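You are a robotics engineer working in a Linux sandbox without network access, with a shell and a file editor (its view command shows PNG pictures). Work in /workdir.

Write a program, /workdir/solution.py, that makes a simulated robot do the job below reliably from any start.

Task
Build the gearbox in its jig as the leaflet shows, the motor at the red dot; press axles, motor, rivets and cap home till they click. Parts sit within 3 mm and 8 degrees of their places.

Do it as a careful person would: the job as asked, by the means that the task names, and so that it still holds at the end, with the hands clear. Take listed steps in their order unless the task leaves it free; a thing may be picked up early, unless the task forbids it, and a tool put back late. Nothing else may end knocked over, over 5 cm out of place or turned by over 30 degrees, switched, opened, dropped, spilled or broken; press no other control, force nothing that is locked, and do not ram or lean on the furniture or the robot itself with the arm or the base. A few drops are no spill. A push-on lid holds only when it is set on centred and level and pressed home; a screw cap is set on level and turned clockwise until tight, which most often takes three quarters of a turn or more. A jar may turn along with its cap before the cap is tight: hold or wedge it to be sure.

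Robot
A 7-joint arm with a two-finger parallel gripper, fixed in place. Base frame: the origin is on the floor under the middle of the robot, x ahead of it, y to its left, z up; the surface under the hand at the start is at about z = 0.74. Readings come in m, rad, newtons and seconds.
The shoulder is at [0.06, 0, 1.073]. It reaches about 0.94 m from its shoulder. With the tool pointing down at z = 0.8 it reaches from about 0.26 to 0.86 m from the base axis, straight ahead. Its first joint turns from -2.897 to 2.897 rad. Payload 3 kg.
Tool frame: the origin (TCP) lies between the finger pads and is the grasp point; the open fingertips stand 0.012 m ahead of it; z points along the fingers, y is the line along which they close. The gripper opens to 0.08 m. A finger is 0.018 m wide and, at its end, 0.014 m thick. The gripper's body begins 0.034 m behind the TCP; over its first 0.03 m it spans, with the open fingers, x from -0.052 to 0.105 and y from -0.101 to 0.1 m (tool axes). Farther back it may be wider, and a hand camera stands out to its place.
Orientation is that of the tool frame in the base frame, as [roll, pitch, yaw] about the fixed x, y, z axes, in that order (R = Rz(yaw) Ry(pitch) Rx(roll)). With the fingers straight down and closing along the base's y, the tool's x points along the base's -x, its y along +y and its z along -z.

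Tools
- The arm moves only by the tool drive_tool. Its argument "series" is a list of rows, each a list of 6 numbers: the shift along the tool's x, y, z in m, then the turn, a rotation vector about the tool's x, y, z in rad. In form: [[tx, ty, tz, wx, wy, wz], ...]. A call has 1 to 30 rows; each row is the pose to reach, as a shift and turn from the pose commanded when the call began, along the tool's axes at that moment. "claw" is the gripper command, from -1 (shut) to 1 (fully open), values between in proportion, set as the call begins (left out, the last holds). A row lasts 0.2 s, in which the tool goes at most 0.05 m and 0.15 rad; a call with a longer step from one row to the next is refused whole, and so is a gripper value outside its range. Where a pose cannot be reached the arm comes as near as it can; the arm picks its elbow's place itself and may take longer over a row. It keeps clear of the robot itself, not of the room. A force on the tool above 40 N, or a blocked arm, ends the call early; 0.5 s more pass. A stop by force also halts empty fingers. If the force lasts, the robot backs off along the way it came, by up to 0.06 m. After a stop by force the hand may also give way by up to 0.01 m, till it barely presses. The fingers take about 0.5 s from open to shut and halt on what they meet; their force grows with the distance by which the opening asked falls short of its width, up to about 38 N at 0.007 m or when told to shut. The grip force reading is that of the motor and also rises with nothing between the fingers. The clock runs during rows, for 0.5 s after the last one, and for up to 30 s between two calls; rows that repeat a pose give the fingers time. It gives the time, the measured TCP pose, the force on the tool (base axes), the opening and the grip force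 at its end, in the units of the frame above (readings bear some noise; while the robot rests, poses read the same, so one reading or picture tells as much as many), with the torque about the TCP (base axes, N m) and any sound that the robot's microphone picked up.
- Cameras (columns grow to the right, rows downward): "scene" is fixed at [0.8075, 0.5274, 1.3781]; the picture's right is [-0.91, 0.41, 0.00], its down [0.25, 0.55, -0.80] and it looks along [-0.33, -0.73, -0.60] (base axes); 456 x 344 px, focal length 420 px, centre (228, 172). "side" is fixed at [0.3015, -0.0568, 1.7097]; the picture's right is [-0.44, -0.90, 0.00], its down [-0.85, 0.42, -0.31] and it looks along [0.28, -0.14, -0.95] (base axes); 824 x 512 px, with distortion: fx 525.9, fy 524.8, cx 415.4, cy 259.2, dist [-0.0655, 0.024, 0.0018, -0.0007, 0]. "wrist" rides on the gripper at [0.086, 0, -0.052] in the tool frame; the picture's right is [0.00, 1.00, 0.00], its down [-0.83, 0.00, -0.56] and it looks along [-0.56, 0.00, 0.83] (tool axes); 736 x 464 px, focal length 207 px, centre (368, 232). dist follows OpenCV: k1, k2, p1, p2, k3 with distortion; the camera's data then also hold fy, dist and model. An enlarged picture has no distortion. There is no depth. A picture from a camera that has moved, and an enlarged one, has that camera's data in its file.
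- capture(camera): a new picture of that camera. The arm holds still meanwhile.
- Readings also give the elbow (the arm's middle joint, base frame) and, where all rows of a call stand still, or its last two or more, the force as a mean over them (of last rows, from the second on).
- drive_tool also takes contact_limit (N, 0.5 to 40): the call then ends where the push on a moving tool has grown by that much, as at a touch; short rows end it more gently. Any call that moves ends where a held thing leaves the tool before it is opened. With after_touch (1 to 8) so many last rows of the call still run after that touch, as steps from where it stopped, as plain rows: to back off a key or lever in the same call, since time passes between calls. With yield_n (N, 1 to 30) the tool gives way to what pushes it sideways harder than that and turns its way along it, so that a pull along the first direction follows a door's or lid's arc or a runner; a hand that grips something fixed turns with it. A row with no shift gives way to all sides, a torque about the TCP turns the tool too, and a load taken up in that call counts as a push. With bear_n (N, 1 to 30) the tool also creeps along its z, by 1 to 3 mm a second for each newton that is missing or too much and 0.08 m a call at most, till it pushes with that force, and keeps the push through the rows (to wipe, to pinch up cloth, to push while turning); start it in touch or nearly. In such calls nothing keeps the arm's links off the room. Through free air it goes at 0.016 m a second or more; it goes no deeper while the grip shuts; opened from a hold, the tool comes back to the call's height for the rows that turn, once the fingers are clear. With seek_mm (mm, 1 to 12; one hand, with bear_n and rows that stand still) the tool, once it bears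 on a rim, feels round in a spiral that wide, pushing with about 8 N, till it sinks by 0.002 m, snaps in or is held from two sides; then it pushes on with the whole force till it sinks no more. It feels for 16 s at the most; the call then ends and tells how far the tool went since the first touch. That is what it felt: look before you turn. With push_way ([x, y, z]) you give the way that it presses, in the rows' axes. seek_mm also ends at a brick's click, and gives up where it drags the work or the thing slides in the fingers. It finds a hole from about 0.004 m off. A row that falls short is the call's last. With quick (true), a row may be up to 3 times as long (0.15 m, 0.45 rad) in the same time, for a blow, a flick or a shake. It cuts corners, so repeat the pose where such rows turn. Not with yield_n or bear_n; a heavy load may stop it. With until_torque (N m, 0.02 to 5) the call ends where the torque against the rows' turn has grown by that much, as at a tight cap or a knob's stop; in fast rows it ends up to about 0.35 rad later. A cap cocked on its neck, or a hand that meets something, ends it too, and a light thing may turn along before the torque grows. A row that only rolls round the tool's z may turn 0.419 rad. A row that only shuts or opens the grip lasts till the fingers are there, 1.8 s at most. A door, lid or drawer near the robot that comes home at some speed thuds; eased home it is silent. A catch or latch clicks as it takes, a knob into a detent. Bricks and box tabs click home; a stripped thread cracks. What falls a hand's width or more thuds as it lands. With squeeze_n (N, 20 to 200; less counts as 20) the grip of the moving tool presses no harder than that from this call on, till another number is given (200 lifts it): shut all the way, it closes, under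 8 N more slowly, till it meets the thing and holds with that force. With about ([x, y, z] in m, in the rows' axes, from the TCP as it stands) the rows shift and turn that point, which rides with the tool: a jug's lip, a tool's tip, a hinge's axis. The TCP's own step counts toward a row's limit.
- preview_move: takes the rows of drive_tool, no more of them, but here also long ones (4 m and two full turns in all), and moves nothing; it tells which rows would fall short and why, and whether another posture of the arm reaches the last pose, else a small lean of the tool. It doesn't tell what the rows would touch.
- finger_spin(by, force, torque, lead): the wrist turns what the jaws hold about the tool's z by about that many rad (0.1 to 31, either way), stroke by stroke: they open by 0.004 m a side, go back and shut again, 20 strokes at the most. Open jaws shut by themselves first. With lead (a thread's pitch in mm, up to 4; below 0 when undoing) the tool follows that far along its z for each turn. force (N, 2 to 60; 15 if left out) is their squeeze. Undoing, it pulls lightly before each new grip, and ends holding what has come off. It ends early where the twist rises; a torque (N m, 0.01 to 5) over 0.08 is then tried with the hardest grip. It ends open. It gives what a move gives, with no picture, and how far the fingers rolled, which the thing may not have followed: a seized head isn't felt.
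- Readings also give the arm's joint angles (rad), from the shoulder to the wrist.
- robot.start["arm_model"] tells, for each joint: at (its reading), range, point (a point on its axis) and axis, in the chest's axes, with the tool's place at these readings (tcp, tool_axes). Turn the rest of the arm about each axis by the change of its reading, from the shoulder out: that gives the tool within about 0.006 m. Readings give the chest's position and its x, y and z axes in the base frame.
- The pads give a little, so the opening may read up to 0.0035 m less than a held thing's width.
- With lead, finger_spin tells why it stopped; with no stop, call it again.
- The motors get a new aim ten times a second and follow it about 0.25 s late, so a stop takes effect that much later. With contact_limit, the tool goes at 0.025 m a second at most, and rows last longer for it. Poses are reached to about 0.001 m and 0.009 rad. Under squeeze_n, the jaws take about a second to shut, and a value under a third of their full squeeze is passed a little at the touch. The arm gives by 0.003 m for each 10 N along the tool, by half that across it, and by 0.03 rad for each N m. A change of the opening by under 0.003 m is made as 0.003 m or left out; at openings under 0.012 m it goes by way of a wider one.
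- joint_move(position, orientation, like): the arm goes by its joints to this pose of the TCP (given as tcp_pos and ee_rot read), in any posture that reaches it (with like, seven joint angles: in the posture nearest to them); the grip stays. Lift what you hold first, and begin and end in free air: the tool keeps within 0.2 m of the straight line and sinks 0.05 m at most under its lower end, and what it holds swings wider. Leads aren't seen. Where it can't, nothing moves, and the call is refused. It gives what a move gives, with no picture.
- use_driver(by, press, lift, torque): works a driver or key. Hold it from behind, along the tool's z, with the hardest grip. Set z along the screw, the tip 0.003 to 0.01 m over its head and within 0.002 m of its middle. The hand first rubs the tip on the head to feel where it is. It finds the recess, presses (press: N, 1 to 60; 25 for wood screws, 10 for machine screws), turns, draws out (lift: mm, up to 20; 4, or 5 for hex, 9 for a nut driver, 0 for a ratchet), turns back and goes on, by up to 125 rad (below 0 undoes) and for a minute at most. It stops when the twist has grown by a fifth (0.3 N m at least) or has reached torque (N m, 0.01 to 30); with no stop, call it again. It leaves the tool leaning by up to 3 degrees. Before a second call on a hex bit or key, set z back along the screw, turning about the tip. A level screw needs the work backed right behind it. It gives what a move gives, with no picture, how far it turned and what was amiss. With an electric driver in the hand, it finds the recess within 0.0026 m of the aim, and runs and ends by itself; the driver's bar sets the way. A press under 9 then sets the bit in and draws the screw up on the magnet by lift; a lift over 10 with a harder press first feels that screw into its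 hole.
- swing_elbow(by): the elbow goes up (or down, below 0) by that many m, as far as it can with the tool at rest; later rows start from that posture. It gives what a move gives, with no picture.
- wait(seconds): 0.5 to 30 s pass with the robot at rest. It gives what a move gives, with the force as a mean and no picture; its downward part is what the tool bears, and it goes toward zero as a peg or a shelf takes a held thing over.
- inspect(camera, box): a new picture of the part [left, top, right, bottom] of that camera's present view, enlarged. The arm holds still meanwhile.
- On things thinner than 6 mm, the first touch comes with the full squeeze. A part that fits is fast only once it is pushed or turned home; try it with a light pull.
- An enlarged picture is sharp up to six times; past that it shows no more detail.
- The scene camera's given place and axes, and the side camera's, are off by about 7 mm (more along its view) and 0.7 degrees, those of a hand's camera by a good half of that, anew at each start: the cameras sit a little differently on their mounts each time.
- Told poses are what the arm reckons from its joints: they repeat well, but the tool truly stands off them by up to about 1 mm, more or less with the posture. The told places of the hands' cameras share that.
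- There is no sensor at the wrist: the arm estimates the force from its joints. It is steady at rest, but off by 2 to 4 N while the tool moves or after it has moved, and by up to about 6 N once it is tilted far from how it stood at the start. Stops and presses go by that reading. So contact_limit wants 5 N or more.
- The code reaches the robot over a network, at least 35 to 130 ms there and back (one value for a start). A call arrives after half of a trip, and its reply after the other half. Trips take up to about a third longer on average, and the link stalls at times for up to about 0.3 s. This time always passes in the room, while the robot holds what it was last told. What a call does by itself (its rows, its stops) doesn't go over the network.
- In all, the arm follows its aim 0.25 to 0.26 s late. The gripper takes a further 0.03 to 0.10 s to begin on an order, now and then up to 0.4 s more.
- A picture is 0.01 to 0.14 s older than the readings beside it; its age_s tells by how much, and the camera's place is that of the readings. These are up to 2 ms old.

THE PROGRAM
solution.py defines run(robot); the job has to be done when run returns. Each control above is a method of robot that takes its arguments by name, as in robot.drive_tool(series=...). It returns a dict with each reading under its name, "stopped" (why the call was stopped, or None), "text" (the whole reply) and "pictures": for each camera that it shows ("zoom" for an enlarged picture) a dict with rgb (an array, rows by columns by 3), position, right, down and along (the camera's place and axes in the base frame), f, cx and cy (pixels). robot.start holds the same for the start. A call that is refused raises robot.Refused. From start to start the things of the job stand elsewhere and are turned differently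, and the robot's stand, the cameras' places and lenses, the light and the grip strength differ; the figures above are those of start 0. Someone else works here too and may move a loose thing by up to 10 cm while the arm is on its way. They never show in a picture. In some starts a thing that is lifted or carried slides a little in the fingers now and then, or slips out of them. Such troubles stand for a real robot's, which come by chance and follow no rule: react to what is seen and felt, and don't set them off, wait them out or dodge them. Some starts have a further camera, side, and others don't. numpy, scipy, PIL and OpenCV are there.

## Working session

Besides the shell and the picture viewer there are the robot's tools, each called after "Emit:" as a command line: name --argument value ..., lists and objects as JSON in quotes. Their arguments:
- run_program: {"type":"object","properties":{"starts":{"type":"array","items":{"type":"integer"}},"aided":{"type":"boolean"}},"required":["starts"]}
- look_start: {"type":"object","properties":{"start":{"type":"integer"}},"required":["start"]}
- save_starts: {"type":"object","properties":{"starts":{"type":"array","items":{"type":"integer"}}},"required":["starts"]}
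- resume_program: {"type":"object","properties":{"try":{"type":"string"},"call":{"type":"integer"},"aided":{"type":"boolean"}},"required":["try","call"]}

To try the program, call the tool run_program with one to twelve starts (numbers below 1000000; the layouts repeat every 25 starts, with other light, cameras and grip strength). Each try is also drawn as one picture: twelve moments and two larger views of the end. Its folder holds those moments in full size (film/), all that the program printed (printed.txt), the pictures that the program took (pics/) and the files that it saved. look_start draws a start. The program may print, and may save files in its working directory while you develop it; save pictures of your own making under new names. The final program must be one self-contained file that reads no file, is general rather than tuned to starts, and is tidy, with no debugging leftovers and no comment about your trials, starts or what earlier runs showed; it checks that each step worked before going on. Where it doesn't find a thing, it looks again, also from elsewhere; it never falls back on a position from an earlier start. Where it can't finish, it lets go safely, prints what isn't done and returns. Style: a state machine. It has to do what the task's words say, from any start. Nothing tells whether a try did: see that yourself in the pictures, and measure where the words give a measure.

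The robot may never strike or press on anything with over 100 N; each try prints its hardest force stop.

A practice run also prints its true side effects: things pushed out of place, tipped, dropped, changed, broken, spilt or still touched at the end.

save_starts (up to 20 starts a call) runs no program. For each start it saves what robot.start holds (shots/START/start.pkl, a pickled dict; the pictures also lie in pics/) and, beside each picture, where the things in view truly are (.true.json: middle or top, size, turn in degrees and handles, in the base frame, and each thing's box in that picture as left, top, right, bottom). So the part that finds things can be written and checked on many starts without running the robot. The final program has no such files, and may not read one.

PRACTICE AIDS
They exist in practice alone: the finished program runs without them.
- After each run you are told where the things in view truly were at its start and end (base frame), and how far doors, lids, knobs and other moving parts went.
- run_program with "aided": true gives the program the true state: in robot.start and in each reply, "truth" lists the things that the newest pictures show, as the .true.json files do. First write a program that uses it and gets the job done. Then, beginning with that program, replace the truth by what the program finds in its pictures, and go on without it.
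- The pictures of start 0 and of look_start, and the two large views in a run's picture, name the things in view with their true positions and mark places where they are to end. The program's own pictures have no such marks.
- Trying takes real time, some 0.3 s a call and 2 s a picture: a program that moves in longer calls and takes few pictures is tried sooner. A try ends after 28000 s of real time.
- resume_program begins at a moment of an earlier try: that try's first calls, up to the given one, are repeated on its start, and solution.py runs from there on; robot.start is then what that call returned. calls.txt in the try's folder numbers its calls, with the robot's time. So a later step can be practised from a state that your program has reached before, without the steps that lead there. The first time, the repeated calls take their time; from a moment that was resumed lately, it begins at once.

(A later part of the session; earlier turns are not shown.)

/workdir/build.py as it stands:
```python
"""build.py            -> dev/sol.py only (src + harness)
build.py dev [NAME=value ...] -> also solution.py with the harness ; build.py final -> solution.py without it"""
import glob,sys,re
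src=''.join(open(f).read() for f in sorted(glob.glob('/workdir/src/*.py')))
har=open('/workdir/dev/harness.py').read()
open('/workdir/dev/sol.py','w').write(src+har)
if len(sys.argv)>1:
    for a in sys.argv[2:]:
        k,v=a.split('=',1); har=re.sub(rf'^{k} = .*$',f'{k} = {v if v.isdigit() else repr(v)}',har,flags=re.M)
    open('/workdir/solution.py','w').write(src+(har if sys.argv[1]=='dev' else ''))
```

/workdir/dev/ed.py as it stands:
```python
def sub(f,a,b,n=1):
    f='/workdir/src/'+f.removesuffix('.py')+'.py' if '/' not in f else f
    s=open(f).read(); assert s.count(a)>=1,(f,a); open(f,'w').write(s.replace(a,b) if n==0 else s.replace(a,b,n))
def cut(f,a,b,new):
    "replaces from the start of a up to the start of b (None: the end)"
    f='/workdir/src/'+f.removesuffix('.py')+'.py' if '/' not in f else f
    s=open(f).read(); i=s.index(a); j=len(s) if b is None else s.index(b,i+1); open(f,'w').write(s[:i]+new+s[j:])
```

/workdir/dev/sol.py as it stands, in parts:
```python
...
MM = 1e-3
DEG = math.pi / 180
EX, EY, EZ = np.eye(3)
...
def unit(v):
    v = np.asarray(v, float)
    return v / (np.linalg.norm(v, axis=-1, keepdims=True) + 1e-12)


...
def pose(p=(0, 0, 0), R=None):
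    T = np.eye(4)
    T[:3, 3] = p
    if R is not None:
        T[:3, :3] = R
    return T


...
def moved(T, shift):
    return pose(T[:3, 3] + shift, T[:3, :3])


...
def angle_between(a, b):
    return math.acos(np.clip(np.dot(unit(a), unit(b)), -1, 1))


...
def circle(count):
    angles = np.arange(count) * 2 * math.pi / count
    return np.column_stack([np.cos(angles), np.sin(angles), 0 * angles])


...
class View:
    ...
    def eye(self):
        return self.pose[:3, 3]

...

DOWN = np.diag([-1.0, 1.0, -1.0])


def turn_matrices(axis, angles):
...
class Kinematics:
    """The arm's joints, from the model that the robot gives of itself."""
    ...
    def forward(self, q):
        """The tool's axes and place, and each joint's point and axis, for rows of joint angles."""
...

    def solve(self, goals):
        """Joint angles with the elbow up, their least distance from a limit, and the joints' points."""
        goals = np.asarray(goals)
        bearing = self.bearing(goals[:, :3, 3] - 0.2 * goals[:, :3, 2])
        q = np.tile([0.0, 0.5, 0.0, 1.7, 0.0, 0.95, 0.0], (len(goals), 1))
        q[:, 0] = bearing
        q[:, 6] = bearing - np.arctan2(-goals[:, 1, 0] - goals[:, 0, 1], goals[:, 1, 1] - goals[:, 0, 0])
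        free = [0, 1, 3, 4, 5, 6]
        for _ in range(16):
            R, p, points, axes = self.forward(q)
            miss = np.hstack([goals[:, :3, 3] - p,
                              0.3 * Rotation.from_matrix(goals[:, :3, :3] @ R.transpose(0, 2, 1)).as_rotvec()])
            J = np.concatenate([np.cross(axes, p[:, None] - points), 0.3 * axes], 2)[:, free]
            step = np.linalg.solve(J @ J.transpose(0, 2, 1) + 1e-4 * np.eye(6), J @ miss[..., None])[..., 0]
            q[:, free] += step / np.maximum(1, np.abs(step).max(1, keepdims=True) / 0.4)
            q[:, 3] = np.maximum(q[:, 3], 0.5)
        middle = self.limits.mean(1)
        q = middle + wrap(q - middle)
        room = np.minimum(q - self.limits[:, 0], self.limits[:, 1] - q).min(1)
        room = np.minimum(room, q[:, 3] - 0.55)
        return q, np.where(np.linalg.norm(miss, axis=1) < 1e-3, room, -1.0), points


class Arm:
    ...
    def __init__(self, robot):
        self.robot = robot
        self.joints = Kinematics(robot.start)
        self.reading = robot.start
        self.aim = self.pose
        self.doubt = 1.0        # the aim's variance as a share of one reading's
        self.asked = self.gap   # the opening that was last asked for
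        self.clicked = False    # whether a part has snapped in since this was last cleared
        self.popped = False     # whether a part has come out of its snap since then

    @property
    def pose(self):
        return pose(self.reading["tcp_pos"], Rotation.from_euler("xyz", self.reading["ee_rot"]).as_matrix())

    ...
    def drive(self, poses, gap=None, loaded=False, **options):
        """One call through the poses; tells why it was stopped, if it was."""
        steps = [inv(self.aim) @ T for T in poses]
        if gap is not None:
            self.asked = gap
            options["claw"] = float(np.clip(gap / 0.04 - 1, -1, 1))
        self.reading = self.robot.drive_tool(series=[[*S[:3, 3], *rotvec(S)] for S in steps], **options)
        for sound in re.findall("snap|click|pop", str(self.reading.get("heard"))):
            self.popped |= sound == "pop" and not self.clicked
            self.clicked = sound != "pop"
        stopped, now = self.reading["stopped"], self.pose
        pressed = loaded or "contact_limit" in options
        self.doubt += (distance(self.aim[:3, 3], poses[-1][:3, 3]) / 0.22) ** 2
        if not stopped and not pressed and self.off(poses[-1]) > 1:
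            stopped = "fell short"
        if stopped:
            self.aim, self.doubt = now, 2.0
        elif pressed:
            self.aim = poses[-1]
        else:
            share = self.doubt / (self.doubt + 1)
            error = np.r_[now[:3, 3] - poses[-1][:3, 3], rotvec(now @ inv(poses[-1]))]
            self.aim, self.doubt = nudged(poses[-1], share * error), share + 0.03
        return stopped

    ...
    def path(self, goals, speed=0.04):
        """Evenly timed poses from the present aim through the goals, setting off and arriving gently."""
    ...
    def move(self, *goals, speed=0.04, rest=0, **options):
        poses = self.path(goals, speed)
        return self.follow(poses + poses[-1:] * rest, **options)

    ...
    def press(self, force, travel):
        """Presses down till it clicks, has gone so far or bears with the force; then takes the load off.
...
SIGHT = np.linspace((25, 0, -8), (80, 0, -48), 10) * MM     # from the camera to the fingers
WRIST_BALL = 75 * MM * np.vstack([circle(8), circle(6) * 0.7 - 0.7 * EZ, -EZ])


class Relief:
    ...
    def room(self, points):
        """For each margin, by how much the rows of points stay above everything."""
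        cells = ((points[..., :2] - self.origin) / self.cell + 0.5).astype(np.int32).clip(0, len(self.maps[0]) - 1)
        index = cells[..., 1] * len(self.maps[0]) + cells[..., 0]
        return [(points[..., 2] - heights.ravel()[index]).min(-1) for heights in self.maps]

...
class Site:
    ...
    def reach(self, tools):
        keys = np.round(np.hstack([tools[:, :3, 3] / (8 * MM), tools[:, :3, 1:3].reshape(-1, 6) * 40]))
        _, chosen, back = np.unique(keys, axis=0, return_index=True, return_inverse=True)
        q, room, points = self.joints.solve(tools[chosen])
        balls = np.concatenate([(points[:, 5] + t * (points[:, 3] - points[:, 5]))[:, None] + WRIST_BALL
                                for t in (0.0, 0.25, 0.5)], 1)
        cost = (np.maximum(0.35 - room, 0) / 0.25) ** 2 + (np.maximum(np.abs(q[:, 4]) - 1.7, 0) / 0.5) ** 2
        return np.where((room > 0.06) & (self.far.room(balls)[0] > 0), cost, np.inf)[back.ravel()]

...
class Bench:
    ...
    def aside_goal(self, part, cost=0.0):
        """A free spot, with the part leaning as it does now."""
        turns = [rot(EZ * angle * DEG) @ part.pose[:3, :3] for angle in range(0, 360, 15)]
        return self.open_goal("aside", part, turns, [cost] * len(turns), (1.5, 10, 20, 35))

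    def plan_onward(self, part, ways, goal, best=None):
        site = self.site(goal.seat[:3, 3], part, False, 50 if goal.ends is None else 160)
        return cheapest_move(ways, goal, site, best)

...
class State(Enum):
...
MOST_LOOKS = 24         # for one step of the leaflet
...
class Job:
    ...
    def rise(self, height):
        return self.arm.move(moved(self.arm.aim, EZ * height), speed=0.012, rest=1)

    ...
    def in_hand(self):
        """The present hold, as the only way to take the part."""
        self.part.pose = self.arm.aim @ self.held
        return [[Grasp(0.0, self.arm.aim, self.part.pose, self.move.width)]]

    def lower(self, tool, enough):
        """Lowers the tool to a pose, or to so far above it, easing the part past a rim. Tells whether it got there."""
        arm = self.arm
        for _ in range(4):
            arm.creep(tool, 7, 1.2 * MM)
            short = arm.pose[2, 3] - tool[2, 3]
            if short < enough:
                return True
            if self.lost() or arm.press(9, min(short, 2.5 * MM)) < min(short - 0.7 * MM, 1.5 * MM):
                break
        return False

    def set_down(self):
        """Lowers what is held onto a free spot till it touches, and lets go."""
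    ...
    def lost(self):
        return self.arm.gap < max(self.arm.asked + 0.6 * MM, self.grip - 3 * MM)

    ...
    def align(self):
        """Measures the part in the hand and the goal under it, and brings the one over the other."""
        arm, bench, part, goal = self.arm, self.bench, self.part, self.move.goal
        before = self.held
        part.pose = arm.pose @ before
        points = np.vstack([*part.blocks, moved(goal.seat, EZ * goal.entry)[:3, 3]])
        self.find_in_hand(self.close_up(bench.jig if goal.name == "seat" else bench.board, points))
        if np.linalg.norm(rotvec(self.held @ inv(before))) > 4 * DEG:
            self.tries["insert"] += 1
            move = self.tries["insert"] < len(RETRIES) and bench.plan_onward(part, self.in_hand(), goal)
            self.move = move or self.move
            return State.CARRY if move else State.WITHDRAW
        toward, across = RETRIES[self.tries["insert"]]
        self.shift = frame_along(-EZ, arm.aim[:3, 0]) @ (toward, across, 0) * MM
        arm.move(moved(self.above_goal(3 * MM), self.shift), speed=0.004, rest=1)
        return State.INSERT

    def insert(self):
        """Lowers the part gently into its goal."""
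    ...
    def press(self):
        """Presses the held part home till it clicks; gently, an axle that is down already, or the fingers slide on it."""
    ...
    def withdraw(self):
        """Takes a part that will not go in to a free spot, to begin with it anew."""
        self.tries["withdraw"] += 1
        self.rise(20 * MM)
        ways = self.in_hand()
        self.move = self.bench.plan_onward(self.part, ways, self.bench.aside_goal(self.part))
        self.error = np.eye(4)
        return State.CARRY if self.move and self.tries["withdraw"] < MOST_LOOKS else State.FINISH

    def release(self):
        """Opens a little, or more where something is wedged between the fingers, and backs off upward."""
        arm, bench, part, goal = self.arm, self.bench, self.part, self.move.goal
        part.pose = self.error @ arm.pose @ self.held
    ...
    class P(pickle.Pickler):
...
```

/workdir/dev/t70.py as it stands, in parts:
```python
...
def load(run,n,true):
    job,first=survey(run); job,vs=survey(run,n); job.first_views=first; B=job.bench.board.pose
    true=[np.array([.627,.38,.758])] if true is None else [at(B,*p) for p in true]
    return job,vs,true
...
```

```bash
cd /workdir && cat > dev/t83.py <<'E'
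from rp import *
from sol import *
np.set_printoptions(legacy='1.25',precision=2,suppress=True,linewidth=200)
rows=[]
for d in sorted(glob.glob('/workdir/runs/0[23][0-9]_start*')):
    if not os.path.exists(d+'/start.pkl') or not os.path.exists(d+'/log.pkl'): continue
    K=Kinematics(pickle.load(open(d+'/start.pkl','rb'))); L=pickle.load(open(d+'/log.pkl','rb'))
    for n,(nm,kw,r) in L.items():
        if nm!='drive_tool': continue
        T=pose(r['tcp_pos'],Rotation.from_euler('xyz',r['ee_rot']).as_matrix()); tilt=angle_between(T[:3,2],-EZ)/DEG
        blocked='blocked' in str(r['stopped'])
        if tilt<30 and not blocked: continue
        q=np.array([r['joint angles']]); _,_,P,A=K.forward(q); q0,room,P0=K.solve([T]); A0=K.forward(q0)[3]
        lob=lambda P,A,s:(P[0,5,2]+s*0.085*A[0,5,2]-0.74)*1000-45
        rows.append((lob(P,A,1),lob(P,A,-1),lob(P0,A0,1),lob(P0,A0,-1),tilt,q[0,2],q[0,4],q[0,5],q0[0,4],q0[0,5],blocked,os.path.basename(d),n,str(r['stopped'])[:80]))
rows.sort(key=lambda r:min(r[:2])); seen=set()
for r in rows:
    k=(r[11],r[12]//100,r[10])
    if k in seen or (min(r[:2])>45 and not r[10] and abs(r[8])<1.9): continue
    seen.add(k); print('lobe %.0f %.0f nominal %.0f %.0f tilt %.0f q3 %.2f q5 %.2f q6 %.2f nom q5 %.2f q6 %.2f'%r[:10],r[11],r[12],r[13][15:] if r[10] else '')
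E
python dev/t83.py
```

```text
lobe 1 151 nominal 132 193 tilt 63 q3 -1.07 q5 0.02 q6 -0.48 nom q5 -2.42 q6 0.61 036_start1 543 
lobe 1 152 nominal 131 190 tilt 64 q3 -1.09 q5 0.01 q6 -0.48 nom q5 -2.43 q6 0.63 036_start1 586 5: the arm was blocked (forearm on something outside); the comman
lobe 2 152 nominal 128 189 tilt 63 q3 -1.09 q5 -0.01 q6 -0.48 nom q5 -2.42 q6 0.62 036_start1 600 3: the arm was blocked (forearm on something outside); the comman
lobe 2 152 nominal 129 189 tilt 63 q3 -1.09 q5 -0.01 q6 -0.48 nom q5 -2.42 q6 0.62 036_start1 608 
lobe 26 77 nominal 26 76 tilt 48 q3 -0.01 q5 -0.56 q6 -0.26 nom q5 -0.54 q6 -0.26 036_start19 451 
lobe 164 35 nominal 198 119 tilt 50 q3 0.94 q5 0.06 q6 -0.09 nom q5 1.80 q6 0.63 036_start18 464 
lobe 42 167 nominal 113 206 tilt 48 q3 -0.83 q5 -0.53 q6 -0.36 nom q5 -2.12 q6 0.23 036_start23 489 
lobe 44 184 nominal 105 195 tilt 60 q3 -1.00 q5 -0.10 q6 0.56 nom q5 -1.34 q6 1.08 021_start6 278 
lobe 110 71 nominal 229 147 tilt 42 q3 0.55 q5 -0.63 q6 -0.28 nom q5 1.92 q6 0.36 036_start23 235 
lobe 123 73 nominal 217 125 tilt 38 q3 0.40 q5 -0.03 q6 -0.28 nom q5 1.90 q6 0.13 021_start10 587 
lobe 135 74 nominal 240 157 tilt 43 q3 0.64 q5 -0.44 q6 -0.27 nom q5 1.92 q6 0.38 033_start23 234 
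lobe 104 190 nominal 107 189 tilt 60 q3 0.07 q5 -2.10 q6 0.68 nom q5 -2.08 q6 0.65 034_start15 606 
lobe 192 106 nominal 262 177 tilt 40 q3 1.04 q5 -0.77 q6 0.34 nom q5 1.29 q6 0.65 023_start21 464 24: the arm was blocked; the commanded pose is now the measured o
lobe 206 125 nominal 206 112 tilt 48 q3 0.21 q5 2.11 q6 0.12 nom q5 2.11 q6 0.22 033_start24 440 
lobe 207 126 nominal 207 112 tilt 48 q3 0.23 q5 2.09 q6 0.11 nom q5 2.09 q6 0.22 036_start24 538 
lobe 181 159 nominal 183 158 tilt 50 q3 0.05 q5 2.35 q6 0.70 nom q5 2.35 q6 0.72 023_start20 664 
lobe 223 231 nominal 200 246 tilt 42 q3 -0.24 q5 -2.81 q6 0.13 nom q5 -2.61 q6 0.20 023_start20 517 
lobe 303 405 nominal 302 405 tilt 42 q3 -0.02 q5 -1.96 q6 0.07 nom q5 -1.95 q6 0.07 036_start7 429 
lobe 304 406 nominal 305 406 tilt 43 q3 0.07 q5 -1.97 q6 0.11 nom q5 -1.97 q6 0.10 023_start18 298 
```

```bash
cd /workdir && cat > /tmp/e1.py <<'E'
import sys; sys.path.insert(0,'/workdir/dev')
from ed import *
sub('e_arm','''"""Joint angles with the elbow up, their least distance from a limit, and the joints' points."""''','''"""Joint angles with the elbow up, and their least distance from a limit."""''')
sub('e_arm','room, -1.0), points','room, -1.0)')
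sub('e_arm','''    def solve(self, goals):''','''    def wrist_skin(self, q):
        """Points on the wrist and the forearm's end, which bulges to one side, for rows of joint angles.

        Rather than roll the forearm far, the arm may swing its elbow; the bulge can then come to lie lowest.
        """
        R, p, points, axes = self.forward(q)
        wrist, along = points[:, 5], R[:, :, 2]
        downhill = unit(along * along[:, 2:] - EZ + 1e-6) * (np.abs(q[:, 4:5]) > 1.2)
        balls = [(wrist + t * (points[:, 3] - wrist), 75) for t in (0.0, 0.25, 0.5)]
        balls += [(wrist + 0.085 * axes[:, 5], 52), (p - 0.207 * along + 0.122 * downhill, 46)]
        return np.concatenate([centre[:, None] + radius * MM * HALF_BALL for centre, radius in balls], 1)

    def solve(self, goals):''')
sub('e_arm','''DOWN = np.diag([-1.0, 1.0, -1.0])
''','''DOWN = np.diag([-1.0, 1.0, -1.0])
HALF_BALL = np.vstack([circle(8), circle(6) * 0.7 - 0.7 * EZ, -EZ])
''')
sub('f_plan','''WRIST_BALL = 75 * MM * np.vstack([circle(8), circle(6) * 0.7 - 0.7 * EZ, -EZ])
''','')
sub('f_plan','''        q, room, points = self.joints.solve(tools[chosen])
        balls = np.concatenate([(points[:, 5] + t * (points[:, 3] - points[:, 5]))[:, None] + WRIST_BALL
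                                for t in (0.0, 0.25, 0.5)], 1)
''','''        q, room = self.joints.solve(tools[chosen])
''')
sub('f_plan','self.far.room(balls)[0] > 0','self.far.room(self.joints.wrist_skin(q))[0] > 0')
sub('e_arm','''        self.popped = False     # whether a part has come out of its snap since then
''','''        self.popped = False     # whether a part has come out of its snap since then
        self.blocked = False    # whether the last call ended with a link of the arm against something
''')
sub('e_arm','''        pressed = loaded or''','''        self.blocked = "blocked" in str(stopped)
        pressed = loaded or''')
sub('j_job','''            if self.lost() or arm.press(9,''','''            if self.lost() or arm.blocked or arm.press(9,''')
sub('j_job','''        self.tries["insert"] += 1
        arm.move(moved(arm.aim, EZ * max(self.above''','''        if arm.blocked:
            self.bench.failed.append(tool)
            return State.WITHDRAW
        self.tries["insert"] += 1
        arm.move(moved(arm.aim, EZ * max(self.above''')
sub('j_job','''        self.tries["withdraw"] += 1
        self.rise(20 * MM)
        ways = self.in_hand()
        self.move = self.bench.plan_onward(self.part, ways, self.bench.aside_goal(self.part))
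        self.error = np.eye(4)
        return State.CARRY if self.move and self.tries["withdraw"] < MOST_LOOKS else State.FINISH
''','''        self.rise(20 * MM)
        self.error, self.raked = np.eye(4), None
        ways, was_aside = self.in_hand(), self.move.goal.name == "aside"
        self.move = not was_aside and self.bench.plan_onward(self.part, ways, self.bench.aside_goal(self.part))
        if self.move:
            return State.CARRY
        self.set_down()
        return State.LOCATE
''')
E
python /tmp/e1.py; python build.py; grep -n "solve(" src/*.py | cut -c1-160; cat dev/t64.py; python dev/t64.py | cut -c1-200 | tail -40
```

```text
src/d_view.py:202:            step = np.linalg.solve(A, b)
src/e_arm.py:62:    def solve(self, goals):
src/e_arm.py:75:            step = np.linalg.solve(J @ J.transpose(0, 2, 1) + 1e-4 * np.eye(6), J @ miss[..., None])[..., 0]
src/e_arm.py:152:        q = self.joints.solve(stations)[0]
src/e_arm.py:199:            self.reading = self.robot.joint_move(position=T[:3, 3].tolist(), like=self.joints.solve([T])[0][0].tolist(),
src/f_plan.py:72:        q, room = self.joints.solve(tools[chosen])
src/j_job.py:101:            risk = 8 * (wide < 8 * MM).sum() + 200 * (tight < 0).sum() + 200 * (arm.joints.solve(poses)[1] < 0.03).sum()
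"all drops: run, part, place, row"
import glob,re,os,pickle,numpy as np
n=0
for d in sorted(glob.glob('/workdir/runs/0[1-9]*_start*')):
    if not os.path.exists(d+'/trace.txt') or int(d.split('/')[-1][:3])<19: continue
    L=open(d+'/trace.txt').read().split('\n')
    picks=sum('PICK->CARRY' in l for l in L)
    ev=[]
    for i,l in enumerate(L):
        m=re.match(r'\[(\d+)\] (CARRY|INSERT)->SEARCH (.*?) b=',l)
        if m:
            k=sum('PICK->CARRY' in x for x in L[:i])
            nxt=' '.join(x.strip()[:110] for x in L[i+1:i+3] if x.strip().startswith('#'))
            ev.append(f"    call {m[1]} {m[2]} {m[3]} pick#{k} {nxt}")
    print(d.split('/')[-1],'picks',picks,'drops',len(ev))
    for e in ev: print(e[:230])
023_start19 picks 20 drops 0
023_start20 picks 28 drops 0
023_start21 picks 27 drops 0
024_start16 picks 0 drops 0
025_start20 picks 0 drops 0
026_start20 picks 0 drops 0
027_start16 picks 0 drops 0
028_start16 picks 0 drops 0
029_start18 picks 0 drops 0
031_start19 picks 15 drops 1
    call 608 CARRY rivet pick#11 #610 [] row 7: the held thing left th thud p=[526.9 176.8 870.6] F=[0. 0. 1.]
032_start19 picks 4 drops 0
033_start15 picks 30 drops 1
    call 558 CARRY rivet pick#24 #559 [] row 11: the held thing left t  p=[388.9 431.8 829.4] F=[-1.  2.  1.]
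033_start18 picks 30 drops 0
033_start22 picks 31 drops 1
    call 103 CARRY axle pick#4 #104 [] row 7: the held thing left th  p=[523.9 459.  830.2] F=[ 2.  0. -2.]
033_start23 picks 26 drops 0
033_start24 picks 26 drops 1
    call 571 CARRY roller pick#26 #572 [] row 8: the held thing left th  p=[616.8 -96.  827.8] F=[ 2.  1. -0.] #573 []  thud p=[616.9 -95.8 857.9] F=[ 2. -1. -0.]
033_start7 picks 26 drops 0
034_start0 picks 25 drops 0
034_start1 picks 6 drops 2
    call 128 CARRY axle pick#5 #129 [] row 3: the held thing left th  p=[621.8 382.2 802.9] F=[-1. -1. -1.]
    call 161 CARRY axle pick#6 
034_start15 picks 31 drops 0
034_start2 picks 27 drops 0
034_start23 picks 27 drops 0
034_start24 picks 1 drops 1
    call 36 CARRY case pick#1 #37 [] row 7: the held thing left th  p=[ 584.5 -104.   781.8] F=[2. 1. 3.]
036_start1 picks 24 drops 2
    call 244 CARRY motor pick#11 #245 [] row 4: the held thing left th  p=[406.7 372.1 785. ] F=[-1. -1.  1.]
    call 448 CARRY rivet pick#21 
036_start18 picks 28 drops 0
036_start19 picks 29 drops 1
    call 191 CARRY white gear pick#7 #192 [] row 5: the held thing left th  p=[731.6  26.5 786.6] F=[-0.  0.  1.]
036_start23 picks 27 drops 0
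036_start24 picks 30 drops 1
    call 80 CARRY axle pick#3 #81 [] row 7: the held thing left th  p=[ 645.  -120.   825.3] F=[2. 0. 1.]
036_start7 picks 26 drops 0
```

```bash
cd /workdir && python build.py dev
```

```text
(no output)
```

Emit:
run_program --starts '[203,204,205,206,208,209,210,211]'

```text
start 203: the program ran to its end; ended at 1206 s after 638 calls; force stops 0; side effects: none; picture: runs/037_start203/film.png
truly, at the start (base frame, m): grey gear case middle [0.379, 0.345, 0.757], turned -10.0 degrees; white gear middle [0.656, 0.511, 0.758], turned -45.0 degrees; white gear middle [0.691, 0.476, 0.758], turned -45.0 degrees; white gear middle [0.727, 0.44, 0.758], turned -45.0 degrees; orange output gear middle [0.747, 0.378, 0.762], turned 11.0 degrees; long red sleeve middle [0.458, 0.604, 0.748], turned 175.0 degrees; middle yellow sleeve middle [0.817, 0.296, 0.752], turned -142.0 degrees; short blue sleeve middle [0.582, 0.112, 0.744], turned 4.0 degrees; blue top plate middle [0.666, 0.21, 0.75], turned -45.0 degrees; black feed roller middle [0.465, 0.208, 0.746], turned 39.0 degrees; steel axle middle [0.575, 0.432, 0.762], turned -45.0 degrees; steel axle middle [0.601, 0.406, 0.762], turned -45.0 degrees; small motor middle [0.492, 0.475, 0.757], turned 159.0 degrees; black push rivet middle [0.858, 0.25, 0.745], turned 83.0 degrees; black push rivet middle [0.798, 0.194, 0.745], turned -28.0 degrees; black push rivet middle [0.537, 0.184, 0.745], turned -39.0 degrees
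truly, at the end (base frame, m): grey gear case middle [0.44, 0.508, 0.765], turned -45.0 degrees; white gear middle [0.419, 0.529, 0.762], turned 18.0 degrees; white gear middle [0.436, 0.512, 0.766], turned 14.0 degrees; white gear middle [0.453, 0.495, 0.77], turned 15.0 degrees; orange output gear middle [0.47, 0.478, 0.786], turned 24.0 degrees; long red sleeve middle [0.419, 0.529, 0.773], turned -140.0 degrees; middle yellow sleeve middle [0.436, 0.512, 0.775], turned -54.0 degrees; short blue sleeve middle [0.453, 0.495, 0.777], turned -26.0 degrees; blue top plate middle [0.44, 0.508, 0.783], turned -45.0 degrees; black feed roller middle [0.47, 0.478, 0.791], turned 54.0 degrees; steel axle middle [0.453, 0.495, 0.769], turned 15.0 degrees; small motor middle [0.403, 0.545, 0.772], turned -44.0 degrees; black push rivet middle [0.383, 0.536, 0.784], turned 60.0 degrees; black push rivet middle [0.498, 0.48, 0.784], turned -26.0 degrees; black push rivet middle [0.468, 0.45, 0.784], turned -56.0 degrees; black push rivet middle [0.412, 0.565, 0.784], turned 105.0 degrees
The gearbox is built.
built 20 cpu 294 {'SEARCH': 0, 'LOCATE': 27, 'PICK': 33, 'PRESS': 11}

start 204: the program ran to its end; ended at 1859 s after 915 calls; force stops 0; side effects: none; picture: runs/037_start204/film.png
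truly, at the start (base frame, m): grey gear case middle [0.337, 0.323, 0.757], turned 146.0 degrees; white gear middle [0.656, 0.511, 0.758], turned -45.0 degrees; white gear middle [0.691, 0.476, 0.758], turned -45.0 degrees; white gear middle [0.727, 0.44, 0.758], turned -45.0 degrees; orange output gear middle [0.796, 0.328, 0.762], turned 87.0 degrees; long red sleeve middle [0.535, 0.553, 0.748], turned 19.0 degrees; blue top plate middle [0.649, 0.152, 0.75], turned -41.0 degrees; black feed roller middle [0.816, 0.398, 0.751], turned 86.0 degrees; small motor middle [0.555, 0.381, 0.748], turned 83.0 degrees; black push rivet middle [0.841, 0.256, 0.745], turned 148.0 degrees; green shaft cap middle [0.579, 0.309, 0.744], turned -35.0 degrees; grease pot middle [0.521, 0.638, 0.761], turned -33.0 degrees; flux bottle middle [0.44, 0.748, 0.773], turned -45.0 degrees
truly, at the end (base frame, m): grey gear case middle [0.441, 0.507, 0.765], turned -45.0 degrees; white gear middle [0.42, 0.528, 0.762], turned 15.0 degrees; white gear middle [0.437, 0.511, 0.766], turned 15.0 degrees; white gear middle [0.453, 0.495, 0.77], turned 24.0 degrees; orange output gear middle [0.471, 0.478, 0.786], turned 95.0 degrees; long red sleeve middle [0.42, 0.528, 0.773], turned 64.0 degrees; blue top plate middle [0.442, 0.507, 0.783], turned -45.0 degrees; black feed roller middle [0.34, 0.402, 0.746], turned 155.0 degrees; small motor middle [0.403, 0.545, 0.772], turned 130.0 degrees; black push rivet middle [0.655, 0.323, 0.761], turned 168.0 degrees; black push rivet middle [0.413, 0.565, 0.784], turned 78.0 degrees; black push rivet middle [0.383, 0.535, 0.784], turned -120.0 degrees; green shaft cap middle [0.579, 0.309, 0.744], turned -35.0 degrees; beige parts board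 middle [0.656, 0.427, 0.754], turned -58.0 degrees; plate rest middle [0.649, 0.152, 0.744], turned -41.0 degrees; grease pot middle [0.521, 0.638, 0.761], turned -33.0 degrees
Not built in: rivet, rivet, roller, cap
built 16 cpu 486 {'SEARCH': 14, 'LOCATE': 47, 'PICK': 31, 'PRESS': 7}

start 205: the program ran to its end; ended at 1265 s after 711 calls; force stops 1, the hardest at 40 N; side effects: none; picture: runs/037_start205/film.png
truly, at the start (base frame, m): grey gear case middle [0.47, 0.316, 0.757], turned -161.0 degrees; white gear middle [0.616, 0.548, 0.758], turned -46.0 degrees; white gear middle [0.651, 0.513, 0.758], turned -46.0 degrees; white gear middle [0.686, 0.477, 0.758], turned -46.0 degrees; orange output gear middle [0.754, 0.435, 0.762], turned -21.0 degrees; long red sleeve middle [0.743, 0.301, 0.754], turned -149.0 degrees; middle yellow sleeve middle [0.677, 0.385, 0.752], turned 136.0 degrees; short blue sleeve middle [0.43, 0.512, 0.752], turned -142.0 degrees; blue top plate middle [0.615, 0.185, 0.75], turned -44.0 degrees; black feed roller middle [0.599, 0.44, 0.752], turned -48.0 degrees; small motor middle [0.582, 0.49, 0.754], turned -73.0 degrees; black push rivet middle [0.39, 0.244, 0.745], turned -47.0 degrees; black push rivet middle [0.457, 0.488, 0.753], turned -42.0 degrees; black push rivet middle [0.604, 0.307, 0.745], turned -162.0 degrees; black push rivet middle [0.327, 0.398, 0.745], turned 44.0 degrees; green shaft cap middle [0.677, 0.241, 0.744], turned 129.0 degrees
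truly, at the end (base frame, m): grey gear case middle [0.405, 0.543, 0.765], turned -45.0 degrees; white gear middle [0.384, 0.564, 0.762], turned 15.0 degrees; white gear middle [0.4, 0.547, 0.766], turned 0.0 degrees; white gear middle [0.417, 0.53, 0.77], turned -16.0 degrees; orange output gear middle [0.434, 0.514, 0.787], turned 8.0 degrees; long red sleeve middle [0.383, 0.564, 0.773], turned -46.0 degrees; middle yellow sleeve middle [0.4, 0.547, 0.775], turned -145.0 degrees; short blue sleeve middle [0.417, 0.531, 0.777], turned 147.0 degrees; blue top plate middle [0.404, 0.543, 0.783], turned -45.0 degrees; black feed roller middle [0.434, 0.514, 0.791], turned -47.0 degrees; steel axle middle [0.417, 0.53, 0.769], turned -4.0 degrees; small motor middle [0.367, 0.581, 0.772], turned -44.0 degrees; black push rivet middle [0.433, 0.485, 0.784], turned -58.0 degrees; black push rivet middle [0.377, 0.601, 0.784], turned -75.0 degrees; black push rivet middle [0.462, 0.515, 0.784], turned -30.0 degrees; black push rivet middle [0.347, 0.571, 0.784], turned -135.0 degrees
The gearbox is built.
built 20 cpu 264 {'SEARCH': 1, 'LOCATE': 33, 'PICK': 36, 'PRESS': 11}

start 206: the program did not end by itself; ended at 138 s after 67 calls; force stops 0; side effects: none; picture: runs/037_start206/film.png
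truly, at the start (base frame, m): grey gear case middle [0.435, 0.009, 0.757], turned -18.0 degrees; white gear middle [0.775, -0.052, 0.758], turned -90.0 degrees; white gear middle [0.775, -0.102, 0.758], turned -90.0 degrees; white gear middle [0.775, -0.152, 0.758], turned -90.0 degrees; orange output gear middle [0.775, -0.202, 0.77], turned -90.0 degrees; long red sleeve middle [0.739, -0.057, 0.754], turned -73.0 degrees; middle yellow sleeve middle [0.521, -0.327, 0.746], turned -129.0 degrees; short blue sleeve middle [0.542, -0.038, 0.744], turned -16.0 degrees; blue top plate middle [0.583, -0.271, 0.75], turned -91.0 degrees; black feed roller middle [0.792, -0.301, 0.752], turned 94.0 degrees; small motor middle [0.696, 0.023, 0.748], turned -124.0 degrees; black push rivet middle [0.641, -0.243, 0.751], turned -77.0 degrees; black push rivet middle [0.587, -0.146, 0.745], turned 50.0 degrees; black push rivet middle [0.826, -0.144, 0.745], turned -138.0 degrees; black push rivet middle [0.765, 0.056, 0.745], turned -110.0 degrees; green shaft cap middle [0.4, -0.134, 0.744], turned 111.0 degrees
truly, at the end (base frame, m): grey gear case middle [0.62, 0.098, 0.765], turned -90.0 degrees; white gear middle [0.775, -0.052, 0.758], turned -90.0 degrees; white gear middle [0.775, -0.102, 0.758], turned -90.0 degrees; white gear middle [0.775, -0.152, 0.758], turned -90.0 degrees; orange output gear middle [0.775, -0.202, 0.77], turned -90.0 degrees; long red sleeve middle [0.739, -0.057, 0.754], turned -73.0 degrees; middle yellow sleeve middle [0.521, -0.327, 0.746], turned -129.0 degrees; short blue sleeve middle [0.542, -0.038, 0.744], turned -16.0 degrees; blue top plate middle [0.583, -0.271, 0.75], turned -91.0 degrees; black feed roller middle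 [0.792, -0.301, 0.752], turned 94.0 degrees; steel axle middle [0.662, -0.051, 0.762], turned -90.0 degrees; steel axle middle [0.662, -0.087, 0.762], turned -90.0 degrees; steel axle middle [0.662, -0.123, 0.762], turned -90.0 degrees; steel axle middle [0.662, -0.159, 0.762], turned -90.0 degrees; small motor middle [0.696, 0.023, 0.748], turned -124.0 degrees; black push rivet middle [0.641, -0.243, 0.751], turned -77.0 degrees

start 208: the program ran to its end; ended at 1069 s after 588 calls; force stops 0; side effects: none; picture: runs/037_start208/film.png
truly, at the start (base frame, m): grey gear case middle [0.396, -0.176, 0.757], turned 59.0 degrees; white gear middle [0.784, -0.06, 0.758], turned -91.0 degrees; white gear middle [0.784, -0.11, 0.758], turned -91.0 degrees; white gear middle [0.783, -0.16, 0.758], turned -91.0 degrees; orange output gear middle [0.752, -0.232, 0.762], turned 100.0 degrees; long red sleeve middle [0.694, 0.122, 0.748], turned 79.0 degrees; middle yellow sleeve middle [0.611, -0.385, 0.746], turned 100.0 degrees; short blue sleeve middle [0.759, 0.021, 0.744], turned -73.0 degrees; blue top plate middle [0.57, -0.272, 0.75], turned -90.0 degrees; black feed roller middle [0.636, -0.15, 0.75], turned -125.0 degrees; small motor middle [0.631, 0.013, 0.756], turned -114.0 degrees; black push rivet middle [0.633, -0.352, 0.745], turned 155.0 degrees; black push rivet middle [0.764, 0.068, 0.745], turned 54.0 degrees; black push rivet middle [0.559, -0.147, 0.745], turned -36.0 degrees; black push rivet middle [0.518, -0.39, 0.745], turned 142.0 degrees; green shaft cap middle [0.702, -0.277, 0.75], turned 63.0 degrees
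truly, at the end (base frame, m): grey gear case middle [0.62, 0.097, 0.765], turned -90.0 degrees; white gear middle [0.62, 0.127, 0.762], turned -46.0 degrees; white gear middle [0.62, 0.103, 0.766], turned -31.0 degrees; white gear middle [0.62, 0.079, 0.77], turned -31.0 degrees; orange output gear middle [0.62, 0.055, 0.786], turned 113.0 degrees; long red sleeve middle [0.62, 0.127, 0.773], turned 96.0 degrees; middle yellow sleeve middle [0.62, 0.103, 0.775], turned -126.0 degrees; short blue sleeve middle [0.62, 0.08, 0.777], turned -57.0 degrees; blue top plate middle [0.62, 0.097, 0.783], turned -90.0 degrees; black feed roller middle [0.62, 0.055, 0.791], turned -124.0 degrees; steel axle middle [0.62, 0.079, 0.769], turned -30.0 degrees; small motor middle [0.62, 0.15, 0.772], turned -90.0 degrees; black push rivet middle [0.641, 0.037, 0.784], turned -45.0 degrees; black push rivet middle [0.599, 0.158, 0.784], turned 61.0 degrees; black push rivet middle [0.641, 0.158, 0.784], turned 30.0 degrees; black push rivet middle [0.599, 0.037, 0.784], turned -135.0 degrees
The gearbox is built.
built 20 cpu 243 {'SEARCH': 0, 'LOCATE': 26, 'PICK': 30, 'PRESS': 10}

start 209: the program ran to its end; ended at 1098 s after 381 calls; force stops 0; side effects: none; picture: runs/037_start209/film.png
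truly, at the start (base frame, m): grey gear case middle [0.464, 0.002, 0.757], turned 43.0 degrees; white gear middle [0.775, -0.003, 0.758], turned -90.0 degrees; white gear middle [0.775, -0.053, 0.758], turned -90.0 degrees; white gear middle [0.775, -0.103, 0.758], turned -90.0 degrees; orange output gear middle [0.754, -0.189, 0.762], turned 112.0 degrees; long red sleeve middle [0.829, 0.167, 0.748], turned -61.0 degrees; middle yellow sleeve middle [0.639, -0.335, 0.746], turned -90.0 degrees; short blue sleeve middle [0.529, 0.105, 0.744], turned -28.0 degrees; blue top plate middle [0.452, -0.194, 0.75], turned -98.0 degrees; black feed roller middle [0.723, -0.276, 0.752], turned -83.0 degrees; small motor middle [0.726, 0.034, 0.752], turned 90.0 degrees; black push rivet middle [0.567, -0.289, 0.745], turned -7.0 degrees; black push rivet middle [0.528, -0.195, 0.745], turned 155.0 degrees; black push rivet middle [0.478, -0.292, 0.745], turned -83.0 degrees; black push rivet middle [0.778, 0.12, 0.745], turned -102.0 degrees; green shaft cap middle [0.707, 0.08, 0.744], turned 60.0 degrees
truly, at the end (base frame, m): grey gear case middle [0.62, 0.148, 0.765], turned -90.0 degrees; white gear middle [0.775, -0.002, 0.758], turned -90.0 degrees; white gear middle [0.775, -0.052, 0.758], turned -90.0 degrees; white gear middle [0.775, -0.102, 0.758], turned -90.0 degrees; orange output gear middle [0.537, -0.03, 0.756], turned 129.0 degrees; long red sleeve middle [0.829, 0.167, 0.748], turned -61.0 degrees; middle yellow sleeve middle [0.639, -0.335, 0.746], turned -90.0 degrees; short blue sleeve middle [0.529, 0.105, 0.744], turned -28.0 degrees; blue top plate middle [0.452, -0.194, 0.75], turned -98.0 degrees; black feed roller middle [0.723, -0.276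, 0.752], turned -83.0 degrees; steel axle middle [0.62, 0.178, 0.769], turned -75.0 degrees; steel axle middle [0.613, 0.138, 0.753], turned 0.0 degrees; small motor middle [0.726, 0.034, 0.752], turned 90.0 degrees; black push rivet middle [0.567, -0.289, 0.745], turned -7.0 degrees; black push rivet middle [0.528, -0.195, 0.745], turned 155.0 degrees; black push rivet middle [0.778, 0.12, 0.745], turned -102.0 degrees
Not built in: axle, white gear, white gear, white gear, output gear, motor, red sleeve, yellow sleeve, blue sleeve, plate, rivet, rivet, rivet, rivet, roller, cap
built 4 cpu 565 {'SEARCH': 5, 'LOCATE': 31, 'PICK': 13, 'PRESS': 3}

start 210: the program did not end by itself; ended at 168 s after 76 calls; force stops 0; side effects: none; picture: runs/037_start210/film.png
truly, at the start (base frame, m): grey gear case middle [0.9, 0.278, 0.757], turned 50.0 degrees; white gear middle [0.656, 0.511, 0.758], turned -45.0 degrees; white gear middle [0.691, 0.476, 0.758], turned -45.0 degrees; white gear middle [0.727, 0.44, 0.758], turned -45.0 degrees; orange output gear middle [0.745, 0.355, 0.762], turned 40.0 degrees; long red sleeve middle [0.56, 0.538, 0.748], turned 144.0 degrees; blue top plate middle [0.655, 0.181, 0.75], turned -22.0 degrees; black feed roller middle [0.55, 0.311, 0.746], turned -81.0 degrees; small motor middle [0.54, 0.503, 0.748], turned 44.0 degrees; black push rivet middle [0.596, 0.6, 0.745], turned 25.0 degrees; black push rivet middle [0.493, 0.589, 0.745], turned -123.0 degrees; green shaft cap middle [0.803, 0.284, 0.75], turned -153.0 degrees
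truly, at the end (base frame, m): grey gear case middle [0.44, 0.508, 0.765], turned -45.0 degrees; white gear middle [0.656, 0.511, 0.758], turned -45.0 degrees; white gear middle [0.691, 0.476, 0.758], turned -45.0 degrees; white gear middle [0.727, 0.44, 0.758], turned -45.0 degrees; orange output gear middle [0.745, 0.355, 0.762], turned 40.0 degrees; long red sleeve middle [0.56, 0.538, 0.748], turned 144.0 degrees; short blue sleeve middle [0.502, 0.372, 0.744], turned 133.0 degrees; blue top plate middle [0.655, 0.181, 0.75], turned -22.0 degrees; black feed roller middle [0.55, 0.311, 0.746], turned -81.0 degrees; steel axle middle [0.575, 0.432, 0.762], turned -45.0 degrees; steel axle middle [0.601, 0.406, 0.762], turned -45.0 degrees; steel axle middle [0.626, 0.381, 0.762], turned -45.0 degrees; steel axle middle [0.652, 0.355, 0.762], turned -45.0 degrees; small motor middle [0.54, 0.503, 0.748], turned 44.0 degrees; black push rivet middle [0.596, 0.6, 0.745], turned 25.0 degrees; black push rivet middle [0.774, 0.316, 0.751], turned -36.0 degrees

start 211: the program ran to its end; ended at 1704 s after 925 calls; force stops 1, the hardest at 40 N; side effects: none; picture: runs/037_start211/film.png
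truly, at the start (base frame, m): grey gear case middle [0.453, 0.066, 0.757], turned 119.0 degrees; white gear middle [0.775, -0.002, 0.758], turned -90.0 degrees; white gear middle [0.775, -0.052, 0.758], turned -90.0 degrees; white gear middle [0.775, -0.102, 0.758], turned -90.0 degrees; orange output gear middle [0.747, -0.168, 0.762], turned -121.0 degrees; long red sleeve middle [0.826, -0.315, 0.748], turned 86.0 degrees; middle yellow sleeve middle [0.716, -0.32, 0.746], turned -176.0 degrees; blue top plate middle [0.492, -0.228, 0.75], turned -84.0 degrees; black feed roller middle [0.623, -0.332, 0.746], turned -167.0 degrees; small motor middle [0.715, 0.08, 0.748], turned -173.0 degrees; black push rivet middle [0.715, -0.064, 0.751], turned -66.0 degrees; black push rivet middle [0.819, -0.197, 0.748], turned 8.0 degrees; black push rivet middle [0.587, 0.014, 0.745], turned 140.0 degrees; black push rivet middle [0.417, -0.124, 0.745], turned -162.0 degrees; green shaft cap middle [0.797, -0.163, 0.75], turned -85.0 degrees; plate rest middle [0.492, -0.228, 0.744], turned -84.0 degrees
truly, at the end (base frame, m): grey gear case middle [0.62, 0.148, 0.765], turned -90.0 degrees; white gear middle [0.62, 0.178, 0.762], turned -47.0 degrees; white gear middle [0.62, 0.154, 0.766], turned -45.0 degrees; white gear middle [0.62, 0.13, 0.77], turned -30.0 degrees; orange output gear middle [0.62, 0.106, 0.787], turned -86.0 degrees; long red sleeve middle [0.62, 0.178, 0.773], turned 75.0 degrees; middle yellow sleeve middle [0.62, 0.154, 0.775], turned -44.0 degrees; blue top plate middle [0.62, 0.148, 0.783], turned -90.0 degrees; black feed roller middle [0.62, 0.107, 0.791], turned -75.0 degrees; steel axle middle [0.62, 0.13, 0.769], turned -43.0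 degrees; small motor middle [0.62, 0.201, 0.772], turned 90.0 degrees; black push rivet middle [0.641, 0.209, 0.784], turned 30.0 degrees; black push rivet middle [0.641, 0.088, 0.784], turned 44.0 degrees; black push rivet middle [0.599, 0.208, 0.784], turned -135.0 degrees; black push rivet middle [0.599, 0.087, 0.784], turned 75.0 degrees; green shaft cap middle [0.62, 0.106, 0.802], turned -56.0 degrees
The gearbox is built.
built 20 cpu 486 {'SEARCH': 3, 'LOCATE': 37, 'PICK': 38, 'PRESS': 10}
```

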